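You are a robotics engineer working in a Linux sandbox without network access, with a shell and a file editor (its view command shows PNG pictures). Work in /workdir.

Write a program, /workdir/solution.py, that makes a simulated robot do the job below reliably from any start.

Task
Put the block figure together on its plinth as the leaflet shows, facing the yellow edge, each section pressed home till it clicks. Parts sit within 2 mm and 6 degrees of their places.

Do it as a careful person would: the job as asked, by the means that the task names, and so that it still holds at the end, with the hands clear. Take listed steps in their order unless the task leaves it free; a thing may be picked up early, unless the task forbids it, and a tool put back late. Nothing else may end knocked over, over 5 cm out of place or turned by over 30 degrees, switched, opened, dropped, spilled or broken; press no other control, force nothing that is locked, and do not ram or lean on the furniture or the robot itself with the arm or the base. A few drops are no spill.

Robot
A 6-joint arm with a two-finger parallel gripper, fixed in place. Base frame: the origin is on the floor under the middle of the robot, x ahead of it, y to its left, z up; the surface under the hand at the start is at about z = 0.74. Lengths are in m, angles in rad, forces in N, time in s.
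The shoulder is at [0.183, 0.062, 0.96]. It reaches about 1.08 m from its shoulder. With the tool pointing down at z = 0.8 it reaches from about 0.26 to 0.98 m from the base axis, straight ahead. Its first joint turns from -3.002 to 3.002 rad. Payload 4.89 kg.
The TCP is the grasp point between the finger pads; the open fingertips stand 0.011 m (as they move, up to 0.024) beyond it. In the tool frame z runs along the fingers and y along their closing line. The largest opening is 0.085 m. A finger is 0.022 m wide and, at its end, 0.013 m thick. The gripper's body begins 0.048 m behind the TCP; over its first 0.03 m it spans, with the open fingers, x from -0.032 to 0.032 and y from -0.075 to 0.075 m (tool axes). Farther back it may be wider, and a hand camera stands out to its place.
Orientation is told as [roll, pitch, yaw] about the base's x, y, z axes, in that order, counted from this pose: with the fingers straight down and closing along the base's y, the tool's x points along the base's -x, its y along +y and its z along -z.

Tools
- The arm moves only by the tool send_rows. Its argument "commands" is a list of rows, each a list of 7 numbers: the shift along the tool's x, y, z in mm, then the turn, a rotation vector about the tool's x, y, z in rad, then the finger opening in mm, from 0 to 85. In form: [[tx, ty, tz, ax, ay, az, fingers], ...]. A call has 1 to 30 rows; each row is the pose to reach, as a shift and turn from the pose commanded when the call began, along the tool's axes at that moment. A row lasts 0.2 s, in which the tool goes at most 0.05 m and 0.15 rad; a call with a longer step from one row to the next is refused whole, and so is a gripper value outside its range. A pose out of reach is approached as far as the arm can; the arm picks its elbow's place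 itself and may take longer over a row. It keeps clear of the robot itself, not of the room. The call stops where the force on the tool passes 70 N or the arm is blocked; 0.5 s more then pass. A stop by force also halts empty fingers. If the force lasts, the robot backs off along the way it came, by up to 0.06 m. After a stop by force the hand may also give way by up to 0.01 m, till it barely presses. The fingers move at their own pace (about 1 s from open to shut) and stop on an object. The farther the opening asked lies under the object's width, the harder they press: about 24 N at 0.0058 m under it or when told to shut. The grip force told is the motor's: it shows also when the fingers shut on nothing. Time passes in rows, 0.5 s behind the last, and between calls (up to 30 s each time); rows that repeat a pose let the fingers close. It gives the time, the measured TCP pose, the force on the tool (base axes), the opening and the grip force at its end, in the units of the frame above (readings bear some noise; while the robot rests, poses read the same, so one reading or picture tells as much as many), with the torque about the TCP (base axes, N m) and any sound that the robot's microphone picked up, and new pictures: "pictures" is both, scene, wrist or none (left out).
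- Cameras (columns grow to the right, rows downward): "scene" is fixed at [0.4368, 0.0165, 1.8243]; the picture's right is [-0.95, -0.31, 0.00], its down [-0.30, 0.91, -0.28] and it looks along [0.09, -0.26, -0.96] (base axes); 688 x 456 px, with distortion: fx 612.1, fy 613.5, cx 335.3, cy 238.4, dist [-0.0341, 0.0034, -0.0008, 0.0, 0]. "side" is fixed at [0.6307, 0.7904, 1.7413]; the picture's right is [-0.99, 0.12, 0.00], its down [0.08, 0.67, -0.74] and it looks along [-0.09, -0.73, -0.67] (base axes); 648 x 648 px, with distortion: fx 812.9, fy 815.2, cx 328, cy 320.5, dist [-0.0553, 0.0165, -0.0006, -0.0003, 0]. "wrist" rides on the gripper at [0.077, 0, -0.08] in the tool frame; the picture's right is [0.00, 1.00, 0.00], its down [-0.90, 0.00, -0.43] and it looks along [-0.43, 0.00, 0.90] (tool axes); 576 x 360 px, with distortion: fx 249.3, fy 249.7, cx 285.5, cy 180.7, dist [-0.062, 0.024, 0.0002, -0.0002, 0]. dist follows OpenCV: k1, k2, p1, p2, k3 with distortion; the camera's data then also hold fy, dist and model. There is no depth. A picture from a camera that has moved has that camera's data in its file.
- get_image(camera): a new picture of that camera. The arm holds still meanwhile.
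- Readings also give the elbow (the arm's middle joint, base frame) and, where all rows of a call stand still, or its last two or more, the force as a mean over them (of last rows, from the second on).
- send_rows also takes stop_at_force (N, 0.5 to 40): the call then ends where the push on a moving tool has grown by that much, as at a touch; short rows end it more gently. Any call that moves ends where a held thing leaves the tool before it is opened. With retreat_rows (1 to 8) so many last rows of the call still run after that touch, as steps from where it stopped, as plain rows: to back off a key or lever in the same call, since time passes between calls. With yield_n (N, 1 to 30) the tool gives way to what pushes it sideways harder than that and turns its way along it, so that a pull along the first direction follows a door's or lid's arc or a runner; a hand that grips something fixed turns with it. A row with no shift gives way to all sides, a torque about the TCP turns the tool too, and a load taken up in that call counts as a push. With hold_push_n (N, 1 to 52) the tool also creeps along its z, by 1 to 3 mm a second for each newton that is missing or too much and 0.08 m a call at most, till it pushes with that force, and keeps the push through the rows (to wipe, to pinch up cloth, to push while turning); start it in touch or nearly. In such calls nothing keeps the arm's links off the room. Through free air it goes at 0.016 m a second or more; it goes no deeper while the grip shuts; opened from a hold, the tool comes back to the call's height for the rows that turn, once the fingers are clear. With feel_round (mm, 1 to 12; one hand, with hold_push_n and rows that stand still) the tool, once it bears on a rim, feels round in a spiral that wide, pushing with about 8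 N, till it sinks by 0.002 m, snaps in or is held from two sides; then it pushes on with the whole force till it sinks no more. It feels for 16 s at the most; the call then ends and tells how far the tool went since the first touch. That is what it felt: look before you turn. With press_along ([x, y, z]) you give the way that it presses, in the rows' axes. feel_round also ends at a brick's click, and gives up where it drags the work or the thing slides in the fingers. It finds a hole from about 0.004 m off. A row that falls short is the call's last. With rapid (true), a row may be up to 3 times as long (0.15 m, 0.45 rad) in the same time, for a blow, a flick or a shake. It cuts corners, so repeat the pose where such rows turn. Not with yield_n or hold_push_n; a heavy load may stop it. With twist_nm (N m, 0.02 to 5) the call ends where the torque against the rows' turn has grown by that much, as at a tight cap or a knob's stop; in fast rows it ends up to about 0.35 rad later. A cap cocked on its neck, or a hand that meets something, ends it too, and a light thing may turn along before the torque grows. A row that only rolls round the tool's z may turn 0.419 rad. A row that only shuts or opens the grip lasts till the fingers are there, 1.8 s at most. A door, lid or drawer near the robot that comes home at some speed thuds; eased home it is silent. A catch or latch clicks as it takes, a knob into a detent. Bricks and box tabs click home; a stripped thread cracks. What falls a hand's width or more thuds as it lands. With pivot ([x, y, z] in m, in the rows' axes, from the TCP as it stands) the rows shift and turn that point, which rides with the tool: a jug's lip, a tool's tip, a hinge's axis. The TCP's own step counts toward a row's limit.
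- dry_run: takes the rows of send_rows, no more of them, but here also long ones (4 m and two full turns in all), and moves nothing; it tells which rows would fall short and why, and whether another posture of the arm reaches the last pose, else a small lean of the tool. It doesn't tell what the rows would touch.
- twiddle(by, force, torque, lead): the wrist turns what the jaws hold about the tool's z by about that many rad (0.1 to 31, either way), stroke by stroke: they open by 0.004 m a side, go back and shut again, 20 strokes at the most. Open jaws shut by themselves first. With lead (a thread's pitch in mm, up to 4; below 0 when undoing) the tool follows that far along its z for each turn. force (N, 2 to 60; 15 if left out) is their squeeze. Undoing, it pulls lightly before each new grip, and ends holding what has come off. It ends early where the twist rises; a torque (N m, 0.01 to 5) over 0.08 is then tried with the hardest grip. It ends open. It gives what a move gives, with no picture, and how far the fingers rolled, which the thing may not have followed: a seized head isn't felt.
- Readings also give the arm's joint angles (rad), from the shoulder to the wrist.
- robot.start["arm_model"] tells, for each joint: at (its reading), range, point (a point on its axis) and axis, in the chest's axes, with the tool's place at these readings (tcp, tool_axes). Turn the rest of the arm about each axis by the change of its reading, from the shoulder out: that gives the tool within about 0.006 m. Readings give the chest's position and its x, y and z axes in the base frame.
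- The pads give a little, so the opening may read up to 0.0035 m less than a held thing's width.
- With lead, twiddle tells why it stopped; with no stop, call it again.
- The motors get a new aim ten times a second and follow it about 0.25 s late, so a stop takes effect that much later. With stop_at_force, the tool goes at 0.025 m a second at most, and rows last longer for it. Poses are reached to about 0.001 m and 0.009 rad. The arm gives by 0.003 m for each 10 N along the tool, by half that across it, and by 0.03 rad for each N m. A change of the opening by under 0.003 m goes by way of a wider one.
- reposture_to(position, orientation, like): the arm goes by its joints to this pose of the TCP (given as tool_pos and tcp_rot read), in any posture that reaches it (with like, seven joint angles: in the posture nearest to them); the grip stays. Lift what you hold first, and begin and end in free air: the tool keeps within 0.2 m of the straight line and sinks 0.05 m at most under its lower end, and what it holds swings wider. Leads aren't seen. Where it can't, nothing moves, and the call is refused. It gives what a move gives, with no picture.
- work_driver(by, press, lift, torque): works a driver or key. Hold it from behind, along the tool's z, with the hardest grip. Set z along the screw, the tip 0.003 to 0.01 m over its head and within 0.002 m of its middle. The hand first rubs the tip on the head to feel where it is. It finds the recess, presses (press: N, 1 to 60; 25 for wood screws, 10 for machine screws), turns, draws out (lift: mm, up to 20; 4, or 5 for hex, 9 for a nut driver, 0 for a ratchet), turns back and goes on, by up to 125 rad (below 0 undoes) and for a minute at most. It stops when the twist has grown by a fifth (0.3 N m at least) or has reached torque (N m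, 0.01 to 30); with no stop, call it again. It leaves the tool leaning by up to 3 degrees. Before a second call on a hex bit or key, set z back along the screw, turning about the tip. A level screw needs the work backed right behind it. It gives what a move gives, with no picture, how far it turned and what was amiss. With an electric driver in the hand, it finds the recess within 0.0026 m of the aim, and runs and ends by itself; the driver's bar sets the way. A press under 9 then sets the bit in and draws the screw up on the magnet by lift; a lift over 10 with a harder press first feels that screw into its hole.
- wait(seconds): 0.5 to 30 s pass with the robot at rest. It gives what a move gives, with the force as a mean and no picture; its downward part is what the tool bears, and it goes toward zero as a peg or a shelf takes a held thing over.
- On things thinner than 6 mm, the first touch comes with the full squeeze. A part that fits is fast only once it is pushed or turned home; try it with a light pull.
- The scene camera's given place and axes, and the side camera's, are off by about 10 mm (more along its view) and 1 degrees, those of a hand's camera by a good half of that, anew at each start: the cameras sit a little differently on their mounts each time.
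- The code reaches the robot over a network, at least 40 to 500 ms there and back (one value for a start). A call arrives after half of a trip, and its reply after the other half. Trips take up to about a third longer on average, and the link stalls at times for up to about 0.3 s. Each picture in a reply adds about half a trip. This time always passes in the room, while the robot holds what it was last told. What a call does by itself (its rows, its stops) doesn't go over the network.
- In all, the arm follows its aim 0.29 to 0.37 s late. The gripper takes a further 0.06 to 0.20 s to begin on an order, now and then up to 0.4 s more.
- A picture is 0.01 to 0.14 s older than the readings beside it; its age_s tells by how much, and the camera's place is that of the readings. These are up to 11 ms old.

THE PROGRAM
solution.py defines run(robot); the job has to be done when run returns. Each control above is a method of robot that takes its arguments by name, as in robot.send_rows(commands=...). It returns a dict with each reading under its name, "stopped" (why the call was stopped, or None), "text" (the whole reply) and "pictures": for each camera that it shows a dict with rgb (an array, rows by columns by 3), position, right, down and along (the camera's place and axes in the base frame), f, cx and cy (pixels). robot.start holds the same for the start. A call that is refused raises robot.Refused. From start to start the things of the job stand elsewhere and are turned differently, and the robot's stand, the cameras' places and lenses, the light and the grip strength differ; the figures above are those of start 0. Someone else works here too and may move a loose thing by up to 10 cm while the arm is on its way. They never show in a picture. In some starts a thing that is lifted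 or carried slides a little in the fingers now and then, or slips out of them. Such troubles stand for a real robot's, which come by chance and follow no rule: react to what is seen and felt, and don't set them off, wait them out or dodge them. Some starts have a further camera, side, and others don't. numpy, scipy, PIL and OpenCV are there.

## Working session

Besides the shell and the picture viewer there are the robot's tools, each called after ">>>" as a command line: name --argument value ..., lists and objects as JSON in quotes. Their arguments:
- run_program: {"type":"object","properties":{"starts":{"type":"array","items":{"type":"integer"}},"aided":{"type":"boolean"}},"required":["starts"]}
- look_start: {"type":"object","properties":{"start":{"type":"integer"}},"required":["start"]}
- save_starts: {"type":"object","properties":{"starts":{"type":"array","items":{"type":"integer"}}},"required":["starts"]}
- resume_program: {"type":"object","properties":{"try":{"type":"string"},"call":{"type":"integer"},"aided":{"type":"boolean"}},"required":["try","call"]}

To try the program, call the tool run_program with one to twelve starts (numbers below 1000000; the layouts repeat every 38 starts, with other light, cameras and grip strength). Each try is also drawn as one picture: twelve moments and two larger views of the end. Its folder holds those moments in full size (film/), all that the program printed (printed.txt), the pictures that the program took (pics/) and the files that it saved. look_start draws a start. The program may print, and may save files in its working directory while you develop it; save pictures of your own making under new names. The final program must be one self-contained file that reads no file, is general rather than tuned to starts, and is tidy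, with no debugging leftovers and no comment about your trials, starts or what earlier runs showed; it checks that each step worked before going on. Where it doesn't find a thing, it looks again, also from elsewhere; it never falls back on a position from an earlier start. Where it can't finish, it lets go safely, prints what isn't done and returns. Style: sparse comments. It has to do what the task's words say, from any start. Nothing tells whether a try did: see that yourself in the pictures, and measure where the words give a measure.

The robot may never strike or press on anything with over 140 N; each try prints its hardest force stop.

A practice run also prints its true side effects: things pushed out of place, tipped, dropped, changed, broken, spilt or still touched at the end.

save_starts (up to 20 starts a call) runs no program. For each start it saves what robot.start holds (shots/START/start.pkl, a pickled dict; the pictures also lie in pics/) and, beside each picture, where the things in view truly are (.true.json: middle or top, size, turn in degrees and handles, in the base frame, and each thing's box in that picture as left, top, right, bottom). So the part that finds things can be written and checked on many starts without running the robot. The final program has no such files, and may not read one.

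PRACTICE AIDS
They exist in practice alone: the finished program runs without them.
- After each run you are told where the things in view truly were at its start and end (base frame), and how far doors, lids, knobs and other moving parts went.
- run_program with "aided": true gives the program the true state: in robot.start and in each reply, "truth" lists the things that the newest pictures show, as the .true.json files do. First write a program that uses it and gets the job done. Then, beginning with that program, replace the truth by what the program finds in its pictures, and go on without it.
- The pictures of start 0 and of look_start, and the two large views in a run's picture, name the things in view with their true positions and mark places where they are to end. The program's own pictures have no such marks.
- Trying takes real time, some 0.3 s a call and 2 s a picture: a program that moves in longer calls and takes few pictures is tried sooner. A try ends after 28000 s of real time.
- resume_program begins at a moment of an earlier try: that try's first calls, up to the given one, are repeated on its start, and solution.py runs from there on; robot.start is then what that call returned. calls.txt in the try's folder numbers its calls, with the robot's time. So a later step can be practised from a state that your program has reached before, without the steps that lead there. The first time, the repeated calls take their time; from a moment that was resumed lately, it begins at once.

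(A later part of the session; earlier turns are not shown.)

```bash
cd /workdir && cat src/c_net.py src/d_fit.py
```

```text
@functools.lru_cache(None)
def network():
    numbers = np.frombuffer(zlib.decompress(base64.b85decode(WEIGHTS)), np.int8).astype(np.float32)
    ends = np.cumsum([rows * columns for rows, columns, _ in LAYERS])
    return [part.reshape(rows, columns) * np.float32(step) for part, (rows, columns, step) in zip(np.split(numbers, ends), LAYERS)]


def convolve(x, layer):
    height, width, depth = x.shape
    if len(layer) > depth + 1:
        x = np.lib.stride_tricks.sliding_window_view(np.pad(x, ((1, 1), (1, 1), (0, 0))), (3, 3, depth))
    return (x.reshape(height * width, -1) @ layer[:-1] + layer[-1]).reshape(height, width, -1)


def classify(rgb):
    """Chance of each pixel class, at half the picture's size, from a small U-shaped network."""
    height, width = rgb.shape[:2]
    x = np.sqrt(np.pad(rgb, ((0, -height % 16), (0, -width % 16), (0, 0)), 'edge') / np.float32(255)) * 4 - np.float32(2.6)
    layers, levels = iter(network()), []
    for _ in range(4):
        x = np.concatenate([x[i::2, j::2] for i in (0, 1) for j in (0, 1)], -1)
        for _ in range(2):
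            x = np.maximum(convolve(x, next(layers)), 0)
        levels.append(x)
    for level in levels[-2::-1]:
        x = np.maximum(convolve(x.repeat(2, 0).repeat(2, 1) + level, next(layers)), 0)
    x = convolve(x, next(layers))[:height // 2, :width // 2]
    x = np.exp(x - x.max(-1, keepdims=True))
    return x / x.sum(-1, keepdims=True)


# ---------------------------------------------------------------- fitting shapes to pictures

FREE = np.array([0.02, 0.02, 0.02, 0.4, 0.4, 0.4])
FLAT = np.array([0.02, 0.02, 0.0001, 0.001, 0.001, 0.4])
MOUNT = np.array([0.006, 0.006, 0.008, 0.012, 0.012, 0.012])


class Body:
    """A shape at a pose, with the shapes fixed on it; `slack` is how freely a fit may move it along and about `axes`."""

    def __init__(self, shape, T=None, slack=FREE, axes=np.eye(3), riders=()):
        self.shape, self.pose, self.slack, self.axes, self.riders = shape, T, slack, axes, list(riders)

    @property
    def middle(self):
        return self.shape.middle(self.pose)

    @property
    def pieces(self):
        return [] if self.pose is None else [(self.shape, self.pose)] + [(s, self.pose @ T) for s, T in self.riders]


def pieces_of(bodies, but=None):
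    return [piece for body in bodies if body is not but for piece in body.pieces]


def find_edges(view, body, others, window):
    """Looks across the body's outline for the change of class: points on it, pixels found, ways and strengths."""
    pieces, found = body.pieces, []
    for i, (shape, T) in enumerate(pieces):
        to = shape.middle(T) - view.eye
        if to @ view.camera[:3, 2] > 0.5 * np.linalg.norm(to) - shape.radius:
            local, *rest = view.outline(shape, T, pieces[:i] + pieces[i + 1:] + others)
            found.append((apply(T, local), *rest))
    if not any(len(f[0]) for f in found):
        return None
    points, pixels, way, inner, outer = map(np.concatenate, zip(*found))
    steps = np.arange(-window - 2, window + 3)
    line = pixels[:, None] + way[:, None] * steps[:, None]
    own = view.support(line, inner[:, None])
    backdrop = (COLOUR[outer] == OTHER) | (COLOUR[outer] >= FELT)
    contrast = own - np.where(backdrop[:, None], 1 - own, view.support(line, outer[:, None]))
    fall = (contrast[:, :-5] + contrast[:, 1:-4] + contrast[:, 2:-3] - contrast[:, 3:-2] - contrast[:, 4:-1] - contrast[:, 5:]) / 5
    at = steps[2:-3] + 0.5
    best, rows = (fall * np.exp(-0.5 * (at / window) ** 2)).argmax(1), np.arange(len(fall))
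    before, after = contrast[rows, best + 2], contrast[rows, best + 3]
    offset = at[best] + np.clip(before / np.maximum(before - after, 0.02) - 0.5, -1, 1)
    return points, pixels + way * offset[:, None], way, np.clip(fall[rows, best], 0, 1), offset


def refine(views, bodies, others=(), windows=(6, 4, 3), calibrate=False):
    """Moves the bodies, and on request the views' shared camera mount, till their outlines lie on the pictures' edges."""
    anchors, mount = [body.pose for body in bodies], views[0].mount
    for window in windows:
        seen = []
        for view, (i, body) in itertools.product(views, enumerate(bodies)):
            edges = find_edges(view, body, pieces_of(bodies, body) + list(others), window)
            if edges is not None:
                seen.append((view, i, apply(inv(body.pose), edges[0]), *edges[1:4]))
        for _ in range(3):
            H, g = np.zeros((6 * len(bodies) + 6,) * 2), np.zeros(6 * len(bodies) + 6)
            for view, i, local, pixels, way, strength in seen:
                camera, world = view.camera, apply(bodies[i].pose, local)
                p = apply(inv(camera), world)
                error = np.sum((view.pixels(p) - pixels) * way, 1)
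                a = way * view.focal / p[:, 2:]
                a = np.c_[a, -np.sum(a * p[:, :2], 1) / p[:, 2]]
                b = a @ camera[:3, :3].T
                J = np.c_[b, np.cross(world - bodies[i].middle, b), -a, -np.cross(p, a)]
                weighted = J.T * (strength ** 2 / (1 + (3 * error / window) ** 2) / 3)
                at = np.r_[6 * i:6 * i + 6, -6:0]
                H[np.ix_(at, at)] += weighted @ J
                g[at] += weighted @ error
            for i, (body, anchor) in enumerate(zip(bodies, anchors)):
                J = np.kron(np.eye(2), body.axes.T) / body.slack[:, None]
                H[6 * i:6 * i + 6, 6 * i:6 * i + 6] += J.T @ J
                g[6 * i:6 * i + 6] += J.T @ J @ np.r_[body.middle - body.shape.middle(anchor), rotvec(body.pose @ inv(anchor))]
            H[-6:, -6:] += np.diag(1 / MOUNT ** 2)
            g[-6:] += np.r_[mount[:3, 3], rotvec(mount)] / MOUNT ** 2
            n = len(g) if calibrate else len(g) - 6
            steps = -np.linalg.solve(H[:n, :n], g[:n]).reshape(-1, 6)
            for body, step in zip(bodies, steps):
                body.pose = pose(body.middle + step[:3], rot(step[3:])) @ shifted(body.pose, -body.middle)
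            if calibrate:
                mount[:] = mount @ pose(steps[-1, :3], rot(steps[-1, 3:]))


def coverage(view, shape, T, others=()):
    """The area of a shape that a picture should show, and that area weighted by agreement from -1 to 1."""
    corners = view.project(apply(T, shape.corners))
    low, high = np.maximum(corners.min(0), 0), np.minimum(corners.max(0), view.size - 1)
    if (high - low).min() < 3:
        return np.zeros(2)
    step = max(1.5, np.sqrt(np.prod(high - low) / 1200))
    pixels = grid(*[np.arange(a, b, step) for a, b in zip(low, high)])
    rays = view.rays(pixels)
    distance, kinds, owner = view.trace([(shape, T), *others], rays)
    mine = (owner == 0) & (view.finger_distance(rays) > distance)
    area = (step * distance[mine] / view.focal[0]) ** 2 * (rays[mine] @ view.camera[:3, 2]) ** 3
    return np.array([area.sum(), area @ (2 * view.support(pixels[mine], kinds[mine]) - 1)])


def judge(views, body, others=()):
    """How well the pictures bear a body out, from about 0 to 1, and how many whole views of it they amount to."""
    pieces, others = body.pieces, list(others)
    area, agreed = sum(coverage(view, *piece, pieces[:i] + pieces[i + 1:] + others)
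                       for view in views for i, piece in enumerate(pieces))
    edges = [e for e in (find_edges(view, body, others, 3) for view in views) if e is not None]
    if area <= 0 or not edges:
        return 0.0, 0.0
    strength, offset = (np.concatenate([e[k] for e in edges]) for k in (3, 4))
    sharp = np.sum(strength * np.exp(-0.5 * (offset / 1.3) ** 2)) / np.sum(np.maximum(strength, 0.35))
    return 0.6 * agreed / area + 0.4 * sharp, area / sum(shape.areas.sum() / 4 for shape, _ in pieces)


class Clues:
    """A view's evidence from -1 to 1 that neither the fingers nor the known things account for."""
    RIM = 40

    def __init__(self, view, known=()):
        self.view = view
        height, width = view.evidence.shape[:2]
        rays = view.rays(grid(np.arange(0, height, 2), np.arange(0, width, 2))[:, ::-1] * 2 + 1.5)

        def mask(hit):
            return cv2.dilate(hit.reshape((height + 1) // 2, -1).repeat(2, 0).repeat(2, 1).astype(np.uint8), None)[:height, :width] > 0

        values = view.evidence / np.float32(127.5) - 1
        values[mask(view.trace(known, rays)[2] >= 0)] = -0.25
        values[mask(np.isfinite(view.finger_distance(rays)))] = 0
        self.values = np.pad(values, ((self.RIM,) * 2, (self.RIM,) * 2, (0, 0)))

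    def index(self, points):
        at = np.rint((self.view.project(points) - 0.5) / 2) + self.RIM
        x, y = np.moveaxis(np.clip(at, self.RIM // 2, np.array(self.values.shape[1::-1]) - self.RIM // 2 - 1).astype(int), -1, 0)
        return (y * self.values.shape[1] + x) * len(COLOUR)

    def at(self, points):
        return self.values.ravel()[self.index(points)[..., None] + np.arange(len(COLOUR))]

    def match(self, shape, poses, shifts):
        """Agreeing area for each of the poses under each of some small shifts."""
        eye = self.view.eye
        origins = np.einsum('ki,kij->kj', eye - poses[:, :3, 3], poses[:, :3, :3])
        sight = shape.points - origins[:, None]
        k, n = np.nonzero(np.sum(sight * shape.normals, -1) < 0)
        sight = sight[k, n]
        weight = -shape.areas[n] * np.sum(unit(sight) * shape.normals[n], 1) * (entry(shape.boxes, origins[k], sight)[0] > 0.999)
        world = np.einsum('nij,nj->ni', poses[k, :3, :3], shape.points[n]) + poses[k, :3, 3]
        spot = world.mean(0)
        dx, dy = np.clip(np.rint((self.view.project(spot + shifts) - self.view.project(spot)) / 2), -self.RIM // 2, self.RIM // 2).astype(int).T
        found = self.values.ravel()[(self.index(world) + shape.kinds[n])[:, None] + (dy * self.values.shape[1] + dx) * len(COLOUR)]
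        return np.add.reduceat(found * weight[:, None].astype(np.float32), np.searchsorted(k, np.arange(len(poses))))


def home_in(clues, shape, place, start, spread):
    """Coarse-to-fine search over the three numbers from which `place` makes a pose."""
    best, steps = np.array(start, float), grid(*[np.linspace(-1, 1, 5)] * 3) * spread
    for shrink in 0.6 ** np.arange(7):
        poses = np.array([place(*p) for p in best + steps * shrink])
        scores = sum(c.match(shape, poses, np.zeros((1, 3)))[:, 0] for c in clues)
        best = best + shrink * steps[scores.argmax()]
    return place(*best), scores.max() / shape.areas.sum() * 2
```

```bash
cd /workdir && cat src/e_scene.py src/f_arm.py
```

```text
# ---------------------------------------------------------------- what stands on the table

MAT_TOP = TABLE + MAT.high[2]
SURE, LIKELY = 0.68, 0.5


class Part(Body):
    """A section with its place in the plinth's frame, and the holds on it that have failed."""

    def __init__(self, name, shape, x, z):
        super().__init__(shape)
        self.name, self.goal, self.failed = name, pose(np.array([x, 0, z]) * MM), []


def leaflet_steps():
    return [[Part('white-booted leg', leg(WHITE), -24, 24), Part('red-booted leg', leg(RED), 24, 24)],
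            [Part('hip section', HIP, 0, 60)], [Part('belly section', BELLY, 0, 78)], [Part('chest section', CHEST, 0, 96)],
            [Part('neck section', NECK, 0, 120)], [Part('snout section', SNOUT, 0, 138)], [Part('brow section', BROW, 0, 156)],
            [Part('left ear', EAR, -36, 180), Part('right ear', EAR, 36, 180), Part('little crown', CROWN, 0, 180)],
            [Part('white-sleeved arm', arm(WHITE, -1), -64, 120), Part('red-sleeved arm', arm(RED, 1), 64, 120)],
            [Part('white hand', hand(WHITE), -72, 162), Part('red hand', hand(RED), 72, 162)]]


@functools.lru_cache(None)
def search_turns(shape):
    step = np.clip(0.5 / shape.radius, 8, 20) * DEG
    turns = []
    for rest in shape.rests:
        same = sum((rest @ S[:3, :3])[2] @ rest[2] > 0.99 for S in shape.twins)
        turns += [rot(EZ * a) @ rest for a in np.linspace(0, 2 * np.pi / same, round(2 * np.pi / same / step), endpoint=False)]
    return turns


@functools.lru_cache(None)
def colour_areas(shape):
    """The most of each colour that the shape can show from above."""
    return np.max([np.bincount(COLOUR[shape.kinds], shape.areas * np.maximum(shape.normals @ R[2], 0.15), len(FACES))
                   for R in shape.rests], 0)


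class Scene:
    def __init__(self):
        self.steps = leaflet_steps()
        self.loose = sorted((part for step in self.steps for part in step), key=lambda part: -part.shape.areas.sum())
        self.figure = Body(PLINTH)
        self.mat, self.leaflet = Body(MAT, slack=FLAT), Body(LEAFLET, slack=FLAT * [1, 1, 10, 10, 10, 1])
        self.cloth = np.zeros((0, 3))

    def pieces(self, but=None):
        return pieces_of([self.figure, *self.loose], but)

    def mat_margin(self, points):
        """How far inside the mat's edge points lie."""
        return (MAT.high[:2] - np.abs(apply(inv(self.mat.pose), points)[..., :2])).min(-1)

    def ground(self, points, margin=0.0):
        return np.where(self.mat_margin(points) > -margin, MAT_TOP, TABLE)

    def levels(self, place):
        """The heights over the ground at which a part may rest at a place."""
        x, y, _ = np.abs(apply(inv(self.figure.pose), place))
        tops = [T[2, 3] + shape.high[2] - PEG_HEIGHT * MM for shape, T in self.figure.pieces[:1] + self.figure.pieces[1:][-1:]]
        return [0.0] + [top - MAT_TOP for top in tops if x < 0.085 and y < 0.06]

    def find_mat(self, views):
        clues = [Clues(view) for view in views]
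        cells = grid(np.arange(-0.4, 1.2, 0.02), np.arange(-1.0, 1.0, 0.02), [MAT_TOP])
        felt = sum(c.at(cells)[:, FIRST[FELT]] for c in clues).reshape(80, -1)
        kit = sum(np.maximum(c.at(cells)[:, 1:FIRST[FELT]].max(1), 0) for c in clues).reshape(80, -1)
        start = cells[(ndimage.gaussian_filter(np.maximum(felt, 0), 5) * ndimage.gaussian_filter(kit, 8)).argmax()]
        found = [home_in(clues, MAT, lambda x, y, a: pose([x, y, TABLE], rot(EZ * a)), [*start[:2], a], [0.1, 0.1, 0.5])
                 for a in np.arange(3) * np.pi / 3]
        self.mat.pose, score = max(found, key=lambda f: f[1])
        if self.mat.pose[:3, 1] @ self.mat.middle < 0:
            self.mat.pose = self.mat.pose @ MAT.twins[1]
        return score > 0.1

    def find_leaflet(self, views):
        def place(x, y, a):
            return self.mat.pose @ pose([x, y, 0.0055], rot(EZ * a) @ rot(-EX * 30 * DEG))

        self.leaflet.pose, _ = home_in([Clues(view) for view in views], LEAFLET, place, [0, 0.22, 0], [0.16, 0.06, 0.2])
        refine(views, [self.leaflet], self.pieces(), (10, 6, 4))

    def find_cloth(self, views):
        """Keeps the space that every picture shows as cloth."""
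        cells = apply(self.mat.pose, grid(np.arange(-0.56, 0.56, 0.01), np.arange(-0.2, 0.36, 0.01), np.arange(0.005, 0.12, 0.01)))
        cells = cells[self.mat_margin(cells) < 0]
        votes = np.array([np.where(view.shows(cells), view.support(view.project(cells), FIRST[CLOTH]), np.nan) for view in views])
        self.cloth = cells[((votes > 0.5).sum(0) >= 2) & ((votes < 0.5).sum(0) <= (votes > 0.5).sum(0) // 6)]

    def settle(self, views, body, others, windows=(6, 4, 3)):
        """Fits a body freely, then lays it flat if it is nearly so."""
        body.slack = FREE
        refine(views, [body], others, windows)
        up = body.pose[2, :3]
        rest = max((R @ S[:3, :3] for R in body.shape.rests for S in body.shape.twins), key=lambda R: R[2] @ up)[2]
        corners = apply(body.pose, body.shape.corners)
        low = corners[corners[:, 2] < corners[:, 2].min() + 5 * MM]
        flat = body.shape.standing(body.pose[:3, :3] @ turn_onto(rest, up), body.middle, self.ground(low).max())
        on_edge = self.mat_margin(body.middle) < 8 * MM and self.mat_margin(low).max() > -2 * MM
        distance, angle = body.shape.gap(flat, body.pose)
        if distance < 3.5 * MM and angle * body.shape.radius < (0.7 if on_edge else 3) * MM:
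            body.pose, body.slack = flat, FLAT
            refine(views, [body], others, windows[-1:])

    def spots(self, shape, clues, count):
        """The places where the unexplained colours best add up to the shape's."""
        xs, ys = np.arange(-0.56, 0.56, 0.005), np.arange(-0.27, 0.33, 0.005)
        cells = apply(self.mat.pose, grid(xs, ys, [0.024]))
        total, weights = 0, 1e-3
        for c in clues:
            values = c.at(cells)
            weight = unit(cells - c.view.eye)[:, 2:] ** 6 * values.any(1, keepdims=True)
            total, weights = total + weight * np.maximum(np.maximum.reduceat(values, FIRST, 1), 0), weights + weight
        spread = 0.55 * shape.radius
        shares = (total / weights)[:, BLACK:FELT].reshape(len(xs), len(ys), -1)
        amounts = ndimage.gaussian_filter(shares, (spread / 0.005,) * 2 + (0,)) * 2 * np.pi * spread ** 2
        wanted = colour_areas(shape)[BLACK:FELT]
        score = np.sum(np.sqrt(np.minimum(amounts, wanted) * wanted) - 0.3 * np.maximum(amounts - wanted, 0), -1) / wanted.sum()
        peaks = np.flatnonzero((score == ndimage.maximum_filter(score, 5)) & (score > 0.15))
        return cells[peaks[np.argsort(-score.ravel()[peaks])[:count]]]

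    def guesses(self, shape, clues, spot, levels):
        """The best distinct resting poses near a spot, each with a score that compares between spots."""
        clues = [c for c in clues if c.view.shows(spot[None], 5)[0]]
        clues = sorted(clues, key=lambda c: np.linalg.norm(c.view.eye - spot))[:4]
        if not clues:
            return []
        span = np.linspace(-1, 1, 9) * (0.25 * shape.radius + 7 * MM)
        shifts = grid(span, span, [0])
        poses = np.array([shape.standing(R, spot, level) for level in levels for R in search_turns(shape)])
        scores = sum(c.match(shape, poses, shifts) for c in clues) / (len(clues) + 0.5) / shape.areas.sum() * 4
        found = []
        for k in np.argsort(-scores.max(1))[:40]:
            T = shifted(poses[k], shifts[scores[k].argmax()])
            if all(shape.gap(T, other)[1] > 50 * DEG for _, other in found):
                found.append((scores[k].max(), T))
        return found

    def seek(self, body, views, spots=None, raised=(0.0,), least=LIKELY):
        """Searches the pictures for a body, at given spots or anywhere; returns the best fit's quality and its lead."""
        shape, others = body.shape, self.pieces(body)
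        clues = [Clues(view, others) for view in views]
        guesses = [g for spot in (self.spots(shape, clues, 4) if spots is None else spots)
                   for g in self.guesses(shape, clues, spot, self.ground(spot, 0.01) + np.array(raised))]
        guesses = sorted(guesses, key=lambda g: -g[0])
        starts = [T for score, T in guesses[:4] if score > max(0.6 * guesses[0][0], 0.05)]
        results = []
        for T in starts if spots is None or body.pose is None else [body.pose, *starts]:
            trial = Body(shape, T, riders=body.riders)
            near = sorted((v for v in views if v.shows(trial.middle[None], -10)[0]), key=lambda v: np.linalg.norm(v.eye - trial.middle))[:4]
            if near:
                self.settle(near, trial, others, (8, 5, 3, 3))
                quality, amount = judge(views, trial, others)
                results.append((quality * amount / (amount + 0.1), trial))
        quality, best = max(results, key=lambda r: r[0], default=(0.0, None))
        if quality > least:
            body.pose, body.slack = best.pose, best.slack
        return quality, quality - max((q for q, other in results if shape.gap(other.pose, best.pose)[1] > 30 * DEG), default=0.0)

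    def take_stock(self, views):
        """Finds all loose parts afresh, the large and clear ones first, so that they are not taken for others."""
        for part in self.loose:
            part.pose = None
        for least in (SURE, LIKELY):
            for part in self.loose:
                if part.pose is None:
                    self.seek(part, views, least=least)

    def agreement(self, view, shape, T, others):
        """How well one picture bears out a shape at a pose, from -1 to 1; 0 if it shows too little of it."""
        if np.linalg.norm(shape.middle(T) - view.eye) > 0.45 or not view.shows(shape.middle(T)[None], 10)[0]:
            return 0.0
        area, agreed = coverage(view, shape, T, others + self.leaflet.pieces)
        return agreed / area if area > 0.06 * shape.areas.sum() else 0.0


# ---------------------------------------------------------------- the arm

class Trouble(Exception):
    """A step did not go as planned."""


class Arm:
    def __init__(self, robot):
        self.robot, self.state = robot, robot.start
        self.opening = 0.085
        self.heard = ''
        model = robot.start['arm_model']
        base, shoulder, _, elbow, pitch, roll, _ = np.array(model['point'])
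        side = np.array(model['axis'][1])
        self.base = base + robot.start['chest position']
        self.upper, self.fore = (np.linalg.norm(np.cross(link, side)) for link in (elbow - shoulder, pitch - elbow))
        self.offset, self.wrist_width = (roll - base) @ side, (roll - pitch) @ side
        self.wrist = abs((model['tcp'] - roll) @ model['axis'][5])
        self.hand = (model['tcp'] - roll) @ model['axis'][6]
        self.roll_limit = model['range'][6][1] - 0.08

    @property
    def tool(self):
        return pose(self.state['tool_pos'], Rotation.from_euler('xyz', self.state['tcp_rot']).as_matrix() @ TOOL_DOWN)

    @property
    def width(self):
        return self.state['gripper_width']

    def posture(self, T, loose=False):
        """First and last joint angle and the middles of the wrist's housings; None where the pose is out of reach."""
        along = T[:3, 2]
        centre = T[:3, 3] - self.hand * along - self.base
        if np.hypot(*centre[:2]) < 0.28:
            return None
        swing = np.arctan2(centre[1], centre[0]) - np.arcsin(self.offset / np.hypot(*centre[:2]))
        side = np.array([-np.sin(swing), np.cos(swing), 0])
        back = unit(cross(side, along))
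        roll = np.arctan2(cross(back, T[:3, 0]) @ along, back @ T[:3, 0])
        pitch = centre + self.wrist * back
        span = np.linalg.norm(cross(pitch, side))
        if span > (0.996 if loose else 0.988) * (self.upper + self.fore):
            return None
        if not loose and (span < 0.25 or abs(side @ along) > 0.9 or abs(roll) > self.roll_limit):
            return None
        end = pitch - self.wrist_width * side
        return swing, roll, self.base + [centre, pitch, (pitch + end) / 2, end]

    def reaches(self, *poses):
        return all(self.posture(T) is not None for T in poses)

    def _take(self, reply):
        self.state = reply
        self.heard += str(reply.get('heard') or '')
        return reply['stopped']

    def follow(self, poses, **options):
        """Goes through the poses, one a row; returns why the arm stopped short, if it did."""
        poses = list(poses)
        while poses:
            steps = [inv(self.tool) @ T for T in poses[:30]]
            steps = list(itertools.takewhile(lambda T: angle_between(T, np.eye(4)) < 2.6, steps))
            rows = [[*map(float, T[:3, 3] / MM), *map(float, rotvec(T)), float(self.opening / MM)] for T in steps]
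            stopped = self._take(self.robot.send_rows(commands=rows, **options))
            if stopped:
                return stopped
            del poses[:len(rows)]

    def line(self, goal, step=0.02, **options):
        start = self.tool
        count = int(max(np.linalg.norm(goal[:3, 3] - start[:3, 3]) / step, angle_between(start, goal) / 0.1)) + 1
        return self.follow([blend(start, goal, k / count) for k in range(1, count + 1)], **options)

    def align(self, goal):
        """Goes to a nearby pose and takes out what the arm falls short by."""
        for _ in range(3):
            error = inv(self.tool) @ goal
            if np.linalg.norm(error[:3, 3]) < 0.4 * MM and angle_between(self.tool, goal) < 0.006:
                return
            if self.line(goal):
                raise Trouble('the hand was stopped')
        if np.linalg.norm(goal[:3, 3] - self.tool[:3, 3]) > 3 * MM:
            raise Trouble('the arm falls short')

    def stay(self, rows=1, **options):
        return self._take(self.robot.send_rows(commands=[[0.0] * 6 + [float(self.opening / MM)]] * rows, **options))

    def grip(self, opening):
        self.opening = opening
        self.stay(2)

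    def push(self, direction, force, **options):
        along = [float(a) for a in direction @ self.tool[:3, :3]]
        return self.stay(5, hold_push_n=force, press_along=along, **options)

    @property
    def clicked(self):
        return 'snap' in self.heard or 'click' in self.heard

    def picture(self, camera):
        self.stay(pictures=camera)
        return self.state['pictures'][camera]
```

```bash
cd /workdir && cat src/g_plan.py
```

```text
# ---------------------------------------------------------------- planning

LENS = np.array([0.077, 0, -0.08])
HAND_BODY = np.array([[[-0.032, -0.075, -0.078], [0.032, 0.075, -0.048]], [[-0.041, -0.045, -0.2], [0.041, 0.045, -0.078]],
                      [[-0.056, -0.028, -0.14], [0, 0.028, -0.083]], [[0, -0.008, -0.125], [0.07, 0.008, -0.09]],
                      [[0.064, -0.017, -0.111], [0.102, 0.017, -0.074]]])
APPROACH = 0.055
Hold = collections.namedtuple('Hold', 'pose width cost')


@functools.lru_cache(256)
def hand_boxes(opening, closed):
    """The hand, with all the room that its fingers sweep between two openings, and the corners of all that."""
    fingers = np.array([finger_boxes(opening), finger_boxes(closed)])[:, [0, 1, 2, 3, 5, 6, 7, 8]]
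    boxes = np.concatenate([np.stack([fingers[:, :, 0].min(0), fingers[:, :, 1].max(0)], 1), HAND_BODY])
    return boxes, np.concatenate([grid(*box.T) for box in boxes])


def slant(T):
    """How far the tool leans from straight down."""
    return np.pi - lean(T)


def backed(T, distance):
    return shifted(T, -distance * T[:3, 2])


@functools.lru_cache(None)
def holds(shape):
    """The ways to pinch a shape between two opposite sides, each as the tool's pose in the shape's frame."""
    found = []
    for a, b in ((1, 0), (0, 1)):
        cells = np.zeros((3, 1)) + grid(*[[0] if k == a else np.arange(shape.low[k] + MM, shape.high[k], 2 * MM) for k in range(3)]).T
        within = ((cells[[b, 2]] > shape.boxes[:, 0][:, [b, 2], None]) & (cells[[b, 2]] < shape.boxes[:, 1][:, [b, 2], None])).all(1)
        low = np.where(within, shape.boxes[:, 0, a, None], 1).min(0)
        high = np.where(within, shape.boxes[:, 1, a, None], -1).max(0)
        cells, low, high = cells.T[low < high], low[low < high], high[low < high]
        firm = shape.colour_at(cells + np.outer(low + MM, np.eye(3)[a])) != PEG
        closing = np.eye(3)[a]
        for pitch in np.arange(24) * 15 * DEG:
            along = rot(closing * pitch) @ -EZ
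            axes = np.c_[cross(closing, along), closing, along]
            u, v = cells @ axes[:, 0], cells @ along
            for offset in shape.centre @ axes[:, 0] + np.array([0, -4, 4, -9, 9, -16, 16, -26, 26]) * MM:
                first = v[np.abs(u - offset) < 0.034].min() - MM
                for tip in np.arange(min(v.max() - 3 * MM, first + 0.05), first + 6 * MM, -3 * MM):
                    swept = (np.abs(u - offset) < 0.0125) & (v < tip + 1.5 * MM)
                    if not swept.any():
                        continue
                    near, far = low[swept].min(), high[swept].max()
                    touch = firm & (np.abs(u - offset) < 0.011) & (v < tip) & (v > tip - 0.036) & (low < near + 1e-4) & (high > far - 1e-4)
                    area, width = touch.sum() * 4, far - near
                    if area < 70 or not 0.012 < width < 0.073:
                        continue
                    middle = cells[touch].mean(0)
                    lever = abs(middle[b] - shape.centre[b] / 2)
                    cost = 200 / area + lever / 0.012 + abs(offset - middle @ axes[:, 0]) / 0.03 + 0.1 * (a == 0)
                    T = pose(axes @ [offset, (near + far) / 2, tip - tip_reach(width)], axes)
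                    found += [Hold(T, width, cost), Hold(T @ pose(axes=rot(EZ * np.pi)), width, cost)]
    return sorted(found, key=lambda hold: hold.cost)


class Room:
    """The obstacles of a scene as points, each with a radius; `held` is a shape with its pose in the hand."""

    def __init__(self, scene, arm, but=None, held=None):
        self.scene, self.arm, self.held = scene, arm, held
        self.pieces = scene.pieces(but)
        groups = [(apply(T, shape.skin), 0.0) for shape, T in self.pieces] + [(scene.cloth, 0.0)]
        x, y, z = MAT.high
        rim = np.r_[grid(np.arange(-x, x, 0.005), [-y, y], [z]), grid([-x, x], np.arange(-y, y, 0.005), [z])]
        groups.append((apply(scene.mat.pose, rim), 0.0))
        if scene.leaflet.pose is not None:
            sheet = grid(np.linspace(-0.21, 0.21, 43), [0], np.linspace(0, 0.302, 31))
            foot = sheet[sheet[:, 2] < 0.17] @ rot(-EX * 60 * DEG).T
            groups += [(apply(scene.leaflet.pose, sheet), 5 * MM), (apply(scene.leaflet.pose, foot), 0.0)]
        self.points = np.concatenate([points for points, _ in groups])
        self.radii = np.concatenate([np.full(len(points), radius) for points, radius in groups])
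        self.tree = cKDTree(self.points)

    def gap(self, T, boxes, limit):
        local = (self.points - T[:3, 3]) @ T[:3, :3]
        low, high = boxes[:, 0].min(0) - limit, boxes[:, 1].max(0) + limit
        near = np.flatnonzero(np.abs(local[:, 2] - (low[2] + high[2]) / 2) < (high[2] - low[2]) / 2)
        near = near[((local[near] > low) & (local[near] < high)).all(1)]
        return (box_distance(boxes, local[near]) - self.radii[near]).min(initial=limit)

    def height(self, T, points):
        world = apply(T, points)
        return (world[:, 2] - self.scene.ground(world, 2 * MM)).min()

    def clearance(self, T, opening, closed=None, limit=0.02):
        """The least gap between the obstacles and the hand, the wrist or what is held; -1 out of reach."""
        posture = self.arm.posture(T, loose=True)
        if posture is None:
            return -1.0
        housings = posture[2]
        x, y, _ = apply(inv(self.scene.mat.pose), housings).T
        gap = min(self.tree.query(housings)[0].min(), housings[:, 2].min() - MAT_TOP, 0.64 - np.abs(x).max(), 0.45 - y.max()) - 0.075
        boxes, corners = hand_boxes(round(opening, 3), round(opening if closed is None else closed, 3))
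        gap = min(gap, self.height(T, corners) + MM)
        if gap > 0:
            gap = min(gap, self.gap(T, boxes, limit))
        if gap > 0 and self.held is not None:
            gap = min(gap, self.gap(T @ self.held[1], self.held[0].boxes, limit))
        return gap

    def hidden(self, eye, points, pieces):
        return sum((entry(shape.boxes, apply(inv(T), eye), (points - eye) @ T[:3, :3])[0] < 0.85).sum() for shape, T in pieces)

    def access(self, T, width):
        """The cost of opening and shutting the fingers at a pose, with the best opening; the cost is infinite if they don't fit."""
        if not self.arm.reaches(T, backed(T, APPROACH)):
            return np.inf, 0.085
        best = (-1.0, 0.085)
        for play in (7 * MM, 4.5 * MM, 3 * MM):
            opening = min(width + 2 * play, 0.085)
            room = min(self.clearance(T, opening, width, limit=0.008), (opening - width) / 2)
            for distance in (0.015, 0.035, APPROACH):
                if room > max(best[0], 0):
                    room = min(room, self.clearance(backed(T, distance), opening, limit=0.008))
            best = max(best, (room, opening))
            if room >= 4 * MM or room < -6 * MM:
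                break
        if best[0] < 0.8 * MM:
            return np.inf, 0.085
        blind = self.hidden(apply(backed(T, 0.03), LENS), T[None, :3, 3], self.pieces)
        return 4 * max(1 - best[0] / (5 * MM), 0) ** 2 + 0.02 * self.arm.posture(T)[1] ** 2 + 1.5 * min(blind, 1), best[1]

    def placing(self, grasp, width, targets):
        """The cost, target and opening with which a held shape is best left at one of the targets."""
        best = (np.inf, None, None)
        for target in targets:
            T = target @ inv(grasp)
            if self.height(T, hand_boxes(round(width, 3), round(width, 3))[1]) < 0:
                break
            cost, opening = self.access(T, width)
            if cost < best[0]:
                best = (cost, target, opening)
            if cost < 0.06:
                break
        return best

    def best_hold(self, part, targets, pick_slant, place_slant):
        """The cost, hold and opening with which a part is best taken to one of the targets, which all lean alike."""
        options, best = holds(part.shape), (np.inf, None, None)
        poses = np.array([hold.pose for hold in options])
        picks, places = (np.arccos(np.clip(-poses[:, :3, 2] @ T[2, :3], -1, 1)) for T in (part.pose, targets[0]))
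        costs = np.array([hold.cost for hold in options]) + 1.2 * picks + 1.8 * places
        for failed in part.failed:
            costs += 1.5 * np.exp(-np.linalg.norm(poses[:, :3, 3] - failed[:3, 3], axis=1) / 0.01 - np.abs(poses - failed)[:, :3, :3].max((1, 2)) / 0.5)
        costs[(picks > pick_slant) | (places > place_slant)] = np.inf
        for k in np.argsort(costs):
            if costs[k] >= best[0] - 0.05:
                break
            cost, opening = self.access(part.pose @ poses[k], options[k].width)
            if costs[k] + cost < best[0]:
                cost += costs[k] + self.placing(inv(poses[k]), options[k].width, targets)[0]
                if cost < best[0]:
                    best = (cost, options[k], opening)
        return best

    def free_poses(self, shape, rest, near):
        """Poses for a shape on the roomiest parts of the mat."""
        cells = apply(self.scene.mat.pose, grid(np.arange(-0.3, 0.3, 0.01), np.arange(-0.14, 0.14, 0.01), [MAT.high[2]]))
        cells = cells[self.scene.mat_margin(cells) > shape.radius + 5 * MM]
        space = cKDTree(self.points[self.points[:, 2] > MAT_TOP + 2 * MM, :2]).query(cells[:, :2])[0] - shape.radius
        reach = np.linalg.norm((cells - self.arm.base)[:, :2], axis=1)
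        score = np.minimum(space, 0.06) - 0.05 * np.linalg.norm(cells - near, axis=1) - 0.12 * np.abs(reach - 0.56)
        found = []
        for _ in range(3):
            spot = cells[score.argmax()]
            score[np.linalg.norm(cells - spot, axis=1) < 0.07] = -np.inf
            found += [shape.standing(rot(EZ * a) @ rest, spot, MAT_TOP) for a in np.arange(12) * 30 * DEG]
        return [T for T in found if self.gap(T, shape.boxes, 0.02) > 6 * MM]

    def between(self, A, B, step, turn):
        """Poses along a straight line that turn the way the last joint can."""
        tilts = [pose(axes=turn_onto(-EZ, T[:3, 2])) for T in (A, B)]
        yaws = [np.arctan2(*(inv(tilt) @ T)[1::-1, 0]) for tilt, T in zip(tilts, (A, B))]
        (swing_a, roll_a, _), (swing_b, roll_b, _) = self.arm.posture(A, loose=True), self.arm.posture(B, loose=True)
        wanted = swing_b - swing_a - (roll_b - roll_a)
        spin = wanted + wrap(yaws[1] - yaws[0] - wanted)
        count = int(max(np.linalg.norm(B[:3, 3] - A[:3, 3]) / step, (abs(spin) + angle_between(*tilts)) / turn)) + 1
        return [pose(A[:3, 3] + s * (B[:3, 3] - A[:3, 3]), blend(*tilts, s)[:3, :3] @ rot(EZ * spin * s) @ (inv(tilts[0]) @ A)[:3, :3])
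                for s in np.arange(1, count + 1) / count]

    def lifted(self, T, level):
        """The pose raised to a level, and drawn in as far as the reach demands."""
        inward = unit((self.arm.base - T[:3, 3]) * [1, 1, 0])
        for pull in np.arange(0, 0.2, 0.02):
            raised = shifted(T, EZ * max(level - T[2, 3], 0) + inward * pull)
            if self.arm.posture(raised, loose=True) is not None:
                return raised
        return T

    def route(self, start, goal, *openings):
        """The corners of the lowest clear way, or None."""
        ends = [(T[:3, 3], self.clearance(T, *openings)) for T in (start, goal)]
        if min(gap for _, gap in ends) == -1:
            return None
        corners = hand_boxes(round(openings[0], 3), round(openings[-1], 3))[1]
        if self.held is not None:
            corners = np.r_[corners, apply(self.held[1], self.held[0].corners)]
        floors = [self.height(T, corners) for T in (start, goal)]

        def clear(T):
            away = [np.linalg.norm(T[:3, 3] - place) for place, _ in ends]
            need = min(0.016, *(min(0.6 * gap, gap - MM) + 0.1 * d for (_, gap), d in zip(ends, away)))
            floor = min(0.06, *(f - 9 * MM + 0.4 * d for f, d in zip(floors, away)))
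            return self.height(T, corners) >= floor and self.clearance(T, *openings) >= need

        low, high = sorted((start[2, 3], goal[2, 3]))
        for level in np.arange(low, max(high, 1.1) + 0.06, 0.025):
            way = [start, self.lifted(start, level), self.lifted(goal, level), goal]
            way = [B for A, B in zip([None] + way, way) if A is None or not np.allclose(A, B, atol=1e-4)]
            poses = [T for A, B in zip(way, way[1:]) for T in self.between(A, B, 0.02, 0.15)]
            if all(clear(poses[k]) for k in sorted(range(len(poses)), key=lambda k: k % 4)):
                return way
        return None

    def viewpoints(self, target, heading, distance, tilt, radius):
        """Tool poses from which the camera sees a target, those nearest to the wanted line of sight first."""
        options = grid(np.arange(-11, 13) * 15 * DEG, np.array([0, -12, 12, 24]) * DEG, [1, 1.2, 1.5, 1.9])
        pieces = [(shape, T) for shape, T in self.pieces + self.scene.leaflet.pieces if np.linalg.norm(shape.middle(T) - target) > radius]
        for turn, extra, farther in options[np.argsort(np.abs(options - [0, 0, 1]) @ [1.0, 1.5, 1.2])]:
            face = rot(EZ * (heading + turn))
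            eye = target + face @ rot(-EY * (tilt + extra)) @ EZ * distance * farther
            axes = face @ rot(-EY * (tilt + extra - 19 * DEG)) @ TOOL_DOWN
            T = pose(eye - axes @ LENS, axes)
            marks = target + min(0.6 * radius, 0.03) * np.array([EX, -EX, EY, -EY, 0 * EZ])
            if self.arm.reaches(T) and self.hidden(eye, marks, pieces) <= 1 and self.clearance(T, 0.085) >= 0.018:
                yield T
```

```bash
cd /workdir && cat src/h_build.py
```

```text
# ---------------------------------------------------------------- the job

SURVEY = [(-0.34, -0.07, 60), (-0.34, 0.13, 25), (-0.12, 0.13, -25), (0.12, 0.13, 25),
          (0.34, 0.13, -25), (0.34, -0.07, -60), (0.12, -0.09, -25), (-0.12, -0.09, 25)]
IN_HAND = np.array([3 * MM, 0.2 * MM, 3 * MM, 0.006, 0.08, 0.006])
HOVER = 0.014


def heading_of(way):
    return np.arctan2(way[1], way[0])


class Builder:
    def __init__(self, robot):
        self.arm, self.scene = Arm(robot), Scene()
        self.mount = np.eye(4)
        self.held = self.grasp = None
        self.doubted = set()

    # moving and looking

    @property
    def load(self):
        return [] if self.held is None else [(self.held.shape, self.arm.tool @ self.grasp)]

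    def travel(self, goal, opening=0.085):
        """Goes to a pose by a clear way; False if there is none."""
        arm, empty = self.arm, self.held is None
        room = Room(self.scene, arm, held=None if empty else (self.held.shape, self.grasp))
        way = room.route(arm.tool, goal, arm.width, opening if empty else arm.width)
        if way is None:
            return False
        if empty:
            arm.opening = opening
        pace = (0.06, 0.3) if empty else (0.03, 0.13)
        if arm.follow([T for A, B in zip(way, way[1:]) for T in room.between(A, B, *pace) + [B]], rapid=empty):
            raise Trouble('the hand was stopped on its way')
        return True

    def look(self):
        """Takes a picture, and notes which loose parts it shows to be gone from their places."""
        scene = self.scene
        view = View(self.arm.picture('wrist'), self.mount, self.arm.tool, self.arm.width)
        self.doubted |= {part for part in scene.loose if part.pose is not None
                         and scene.agreement(view, part.shape, part.pose, scene.pieces(part) + self.load) < -0.3}
        return view

    def outward(self, place):
        return heading_of(place - self.arm.base)

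    def look_at(self, target, heading, distance, tilt=30 * DEG, radius=0.0):
        """A list with a picture of the target, empty if the hand can't get anywhere that shows it."""
        room = Room(self.scene, self.arm, held=None if self.held is None else (self.held.shape, self.grasp))
        for T in itertools.islice(room.viewpoints(target, heading, distance, tilt, radius), 8):
            if self.travel(T):
                return [self.look()]
        return []

    def survey(self, sense=1):
        mat = self.scene.mat.pose
        stops = [(apply(mat, np.array([x, y, 0.02])), heading_of(mat[:3, 1]) + sense * turn * DEG) for x, y, turn in SURVEY]
        first = np.argmin([np.linalg.norm(target - self.arm.tool[:3, 3]) for target, _ in stops])
        return [view for stop in stops[first:] + stops[:first] for view in self.look_at(*stop, 0.3, 14 * DEG)]

    # finding things

    def explore(self):
        """Finds the mat, the plinth and the parts, and on them how the wrist camera really sits."""
        scene, figure = self.scene, self.scene.figure
        overview = View(self.arm.picture('scene'), np.eye(4))
        if not scene.find_mat([overview]) and not scene.find_mat([View(self.arm.picture('scene'), np.eye(4)), self.look()]):
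            raise Trouble('the mat was not found')
        scene.find_leaflet([overview])
        views = self.survey()
        if scene.seek(figure, views, least=0.3)[0] < 0.3:
            views += self.survey(-1)
            if scene.seek(figure, views, least=0.2)[0] < 0.2:
                raise Trouble('the plinth was not found')
        for turn in (-85 * DEG, 0, 85 * DEG):
            views += self.look_at(figure.middle, self.outward(figure.middle) + turn, 0.19, radius=0.1)
        figure.slack = FLAT * [1, 1, 30, 10, 10, 1]
        refine(views, [figure, scene.mat], windows=(14, 10, 6, 4, 3), calibrate=True)
        scene.seek(figure, views, [figure.middle])
        refine(views, [figure, scene.mat], windows=(4, 3), calibrate=True)
        scene.take_stock(views)
        refine(views, [figure, scene.mat] + [part for part in scene.loose if part.pose is not None], windows=(3, 3), calibrate=True)
        refine([overview], [Body(shape, T, FLAT * 1e-3) for shape, T in scene.pieces() + scene.mat.pieces], windows=(12, 8, 5, 3), calibrate=True)
        scene.find_leaflet(views + [overview])
        scene.find_cloth(views + [overview])
        for part in scene.loose:
            if part.pose is None:
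                self.find_in(part, views)

    def find_in(self, part, views):
        """Searches the pictures for a part, then looks closely at whatever else in them might be it."""
        scene = self.scene
        part.pose = None
        if scene.seek(part, views, least=SURE)[0] > SURE:
            return True
        known = scene.pieces()
        for spot in scene.spots(part.shape, [Clues(view, known) for view in views], 3):
            close = [view for turn in (-0.7, 0.7) for view in self.look_at(spot, self.outward(spot) + turn, 0.18, 22 * DEG)]
            if scene.seek(part, close, [spot], scene.levels(spot))[0] > LIKELY:
                return True
        return False

    def search(self, part):
        """Looks for a part around the place where it was last, then over the whole table."""
        near, part.pose = part.middle if part.pose is not None else None, None
        self.doubted.discard(part)
        if near is not None:
            near = np.r_[near[:2], MAT_TOP + 0.02]
            views = [view for turn in (-0.6, 0.6) for view in self.look_at(near, self.outward(near) + turn, 0.28, 14 * DEG)]
            if views and self.find_in(part, views):
                return True
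        for sense in (1, -1):
            views = self.survey(sense)
            self.track_figure(views)
            if sense < 0:
                self.scene.take_stock(views)
            if part.pose is not None or self.find_in(part, views):
                return True
        print(f'The {part.name} was not found.')
        return False

    def track_figure(self, views):
        """Fits the figure to new pictures, and looks for it if it has been moved."""
        scene, figure = self.scene, self.scene.figure
        before, others = figure.pose, scene.pieces(figure) + self.load
        refine(views, [figure], others, (8, 5, 3, 3))
        if judge(views, figure, others)[0] > LIKELY:
            return True
        figure.pose = before
        for turn in (0, 1.0, -1.0):
            views = self.look_at(figure.middle, self.outward(figure.middle) + turn, 0.38, 20 * DEG, 0.25)
            if views and max(scene.seek(figure, views, [figure.middle])[0], 0) > LIKELY or scene.seek(figure, views)[0] > LIKELY:
                return False
        raise Trouble('the figure was not found')

    def inspect(self, part):
        """Looks at a part from near by, from more sides if need be, till its pose is certain; returns the pictures."""
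        scene, shape, views, quality = self.scene, part.shape, [], 0
        heading = heading_of(part.pose[:3, 1] + part.pose[:3, 2]) + 20 * DEG
        heading -= np.pi * round(wrap(heading - self.outward(part.middle)) / np.pi)
        side = -np.sign(wrap(heading - self.outward(part.middle)))
        for turn in (0, 75 * side, -75 * side, 150 * side):
            views += self.look_at(part.middle, heading + turn * DEG, 0.125 + 0.8 * shape.radius, 33 * DEG, shape.radius)
            quality, lead = scene.seek(part, views, [part.middle], scene.levels(part.middle), least=0.3)
            if views and quality < 0.3 or quality > SURE and lead > 0.03 and (part.slack is FLAT or len(views) > 1):
                break
        if quality < LIKELY:
            self.doubted.add(part)
            raise Trouble(f'the {part.name} is not where it was')
        self.doubted.discard(part)
        return views

    def gauge(self):
        """Measures how the held part sits between the fingers; returns the picture."""
        arm, shape = self.arm, self.held.shape
        view, tool, others = self.look(), arm.tool, self.scene.pieces()
        if arm.width < 8 * MM:
            raise Trouble('the part has left the fingers')

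        def fitted(T):
            body = Body(shape, T, IN_HAND, tool[:3, :3])
            refine([view], [body], others, (8, 5, 3, 3))
            return judge([view], body, others)[0], body.pose

        def slid(x, z, turn):
            return tool @ pose([x, 0, z], rot(EY * turn)) @ self.grasp

        best = fitted(tool @ self.grasp)
        if best[0] < SURE:
            T, _ = home_in([Clues(view)], shape, slid, [0, 0, 0], [0.008, 0.008, 0.5])
            best = max(best, fitted(T), key=lambda fit: fit[0])
        if best[0] > 0.35:
            self.grasp = inv(tool) @ best[1]
        return view

    # handling

    def seats(self, part):
        return [self.scene.figure.pose @ part.goal @ S for S in part.shape.twins]

    def choose_hold(self, part, install):
        """A hold that takes the part straight to its seat, or else one that leaves it better placed on the mat."""
        room, shape = Room(self.scene, self.arm, but=part), part.shape
        plans = [room.best_hold(part, self.seats(part), 47 * DEG, 32 * DEG)] if install else []
        for rest in shape.rests:
            if min((plan[0] for plan in plans), default=np.inf) > 7 and (rest is shape.rests[0] or lean(rest) < lean(part.pose) - 0.5):
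                targets = room.free_poses(shape, rest, part.middle)
                if targets:
                    cost, hold, opening = room.best_hold(part, targets, 62 * DEG, 62 * DEG)
                    plans.append((cost + 2 + 2 * lean(rest), hold, opening))
        return min(plans, key=lambda plan: plan[0], default=(np.inf, None, None))[1:]

    def pick(self, part, install):
        """Takes a part up; False if the fingers can't get at it."""
        arm, scene = self.arm, self.scene
        views = self.inspect(part)
        hold, opening = self.choose_hold(part, install)
        if hold is None:
            return False
        part.failed.append(hold.pose)
        if not self.travel(backed(part.pose @ hold.pose, APPROACH), opening):
            raise Trouble('there is no clear way to the part')
        view, others = self.look(), scene.pieces(part)
        seen = Body(part.shape, part.pose, part.slack)
        refine([view], [seen], others)
        if judge([view], seen, others)[0] < LIKELY or part.shape.gap(seen.pose, part.pose)[0] > 4 * MM:
            raise Trouble(f'the {part.name} has moved')
        scene.settle(views + [view], part, others, (4, 3))
        grip = part.pose @ hold.pose
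        arm.align(backed(grip, APPROACH - 0.005))
        arm.line(grip, 0.004, stop_at_force=6)
        if np.linalg.norm(arm.tool[:3, 3] - grip[:3, 3]) < 3.5 * MM:
            arm.grip(0)
        if arm.opening > 0 or abs(arm.width - hold.width) > 2.5 * MM:
            self.let_go(opening)
            raise Trouble(f'the fingers did not get the {part.name}')
        across = shifted(inv(arm.tool) @ grip, -EY * (inv(arm.tool) @ grip)[1, 3])
        self.held, self.grasp, part.pose, arm.heard = part, pose(across[:3, 3]) @ inv(hold.pose), None, ''
        if arm.line(shifted(arm.tool, EZ * 0.025), 0.01):
            raise Trouble(f'the {part.name} did not come up')
        return True

    def let_go(self, opening):
        arm = self.arm
        if self.held is not None:
            self.held.pose, self.held = arm.tool @ self.grasp, None
        arm.grip(opening)
        arm.line(backed(arm.tool, APPROACH), 0.014)

    def seating(self, part):
        """The seat and the opening to leave the held part with, or None if this grasp won't do."""
        seats = [T for T in self.seats(part) if slant(T @ inv(self.grasp)) < 38 * DEG]
        cost, seat, opening = Room(self.scene, self.arm).placing(self.grasp, self.arm.width, seats)
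        return None if seat is None else (inv(self.scene.figure.pose) @ seat, opening)

    def install(self, part):
        """Presses the held part home; False if it has to be gripped anew."""
        arm, figure = self.arm, self.scene.figure
        if self.seating(part) is None:
            return False
        seat, opening = self.seating(part)

        def over(height, aside=0.0):
            return figure.pose @ shifted(seat, np.array([aside * seat[0, 3], 0, height])) @ inv(self.grasp)

        for attempt in range(4):
            if not self.travel(over(0.026, 0.25)):
                return False
            before = over(0)
            if not self.track_figure([self.gauge()]) or np.linalg.norm(over(0)[:3, 3] - before[:3, 3]) > 6 * MM:
                if self.seating(part) is None:
                    return False
                seat, opening = self.seating(part)
                continue
            if arm.line(over(0.02), 0.01):
                raise Trouble('the hand was stopped')
            arm.align(over(HOVER))
            arm.line(over(-2 * MM), 0.002, stop_at_force=5)
            if not arm.clicked and arm.width > 8 * MM:
                arm.push(-figure.pose[:3, 2], 20, feel_round=3)
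            if arm.clicked:
                figure.riders.append((part.shape, part.goal))
                self.scene.loose.remove(part)
                self.let_go(opening)
                return True
            arm.line(shifted(arm.tool, over(0.02)[2, 3] * EZ - arm.tool[2, 3] * EZ), 0.005)
            arm.line(over(0.026, 0.25), 0.01)
        return False

    def confirm(self, part):
        """Checks in pictures that a part that has clicked is still in its seat."""
        scene, figure, views = self.scene, self.scene.figure, [self.look()]
        for turn in (0.6, -0.6, None):
            self.track_figure(views)
            *below, top = figure.pieces
            if sum(scene.agreement(view, *top, below) for view in views) > 0.15:
                return
            if turn is not None:
                views = self.look_at(top[0].middle(top[1]), self.outward(figure.middle) + turn, 0.17, radius=0.06)
        figure.riders.pop()
        scene.loose.append(part)
        self.doubted.add(part)
        raise Trouble(f'the {part.name} is not in its seat')

    def set_down(self):
        """Stands the held part on a free spot of the mat, as upright as this grasp allows."""
        arm, shape = self.arm, self.held.shape
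        room = Room(self.scene, arm)
        self.gauge()
        for rest in [R @ S[:3, :3] for R in shape.rests for S in shape.twins]:
            targets = [T for T in room.free_poses(shape, rest, arm.tool[:3, 3]) if slant(T @ inv(self.grasp)) < 68 * DEG]
            _, target, opening = room.placing(self.grasp, arm.width, targets)
            if target is not None and self.travel(shifted(target @ inv(self.grasp), EZ * 0.03)):
                self.gauge()
                arm.line(shifted(target @ inv(self.grasp), EZ * 0.012), 0.01)
                arm.line(shifted(target @ inv(self.grasp), EZ * -0.005), 0.002, stop_at_force=3)
                break
        else:
            opening = min(arm.width + 0.012, 0.085)
            arm.line(shifted(arm.tool, EZ * (TABLE - arm.tool[2, 3])), 0.004, stop_at_force=3)
        self.let_go(opening)

    def recover(self):
        """Leaves the hand empty after a step has gone wrong."""
        for _ in range(3):
            if self.held is not None and self.arm.width < 8 * MM:
                self.doubted.add(self.held)
                self.held.pose, self.held = self.held.shape.standing(np.eye(3), self.arm.tool[:3, 3], MAT_TOP), None
            if self.held is None:
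                return
            with contextlib.suppress(Trouble):
                self.set_down()

    def make_room(self, part):
        """Moves the nearest loose part that can be moved out of another one's way."""
        others = [other for other in self.scene.loose if other is not part and other.pose is not None]
        for other in sorted(others, key=lambda other: np.linalg.norm(other.middle - part.middle) - other.shape.radius)[:3]:
            if self.pick(other, False):
                return self.set_down()

    def add(self, part):
        for attempt in range(10):
            try:
                if part not in self.scene.loose:
                    return self.confirm(part)
                for other in [other for other in self.scene.loose if other in self.doubted]:
                    self.search(other)
                if part.pose is None and not self.search(part):
                    break
                if not self.pick(part, True):
                    self.make_room(part)
                elif self.install(part):
                    return self.confirm(part)
                else:
                    self.set_down()
            except Trouble as trouble:
                print(f'{part.name}: {trouble}')
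                self.recover()
        raise Trouble(f'the {part.name} could not be fitted')

    def withdraw(self):
        self.recover()
        tool = self.arm.tool
        if self.scene.mat.pose is not None:
            self.travel(Room(self.scene, self.arm).lifted(tool, max(tool[2, 3], 1.08)))


def run(robot):
    builder = Builder(robot)
    try:
        builder.explore()
        for step in builder.scene.steps:
            for part in step:
                builder.add(part)
    except (Trouble, robot.Refused) as trouble:
        print(f'Stopped: {trouble}')
    with contextlib.suppress(Trouble, robot.Refused):
        builder.withdraw()
    left = [part.name for step in builder.scene.steps for part in step if part in builder.scene.loose]
    print('Not fitted: ' + ', '.join(left) if left else 'The figure is complete.')
```

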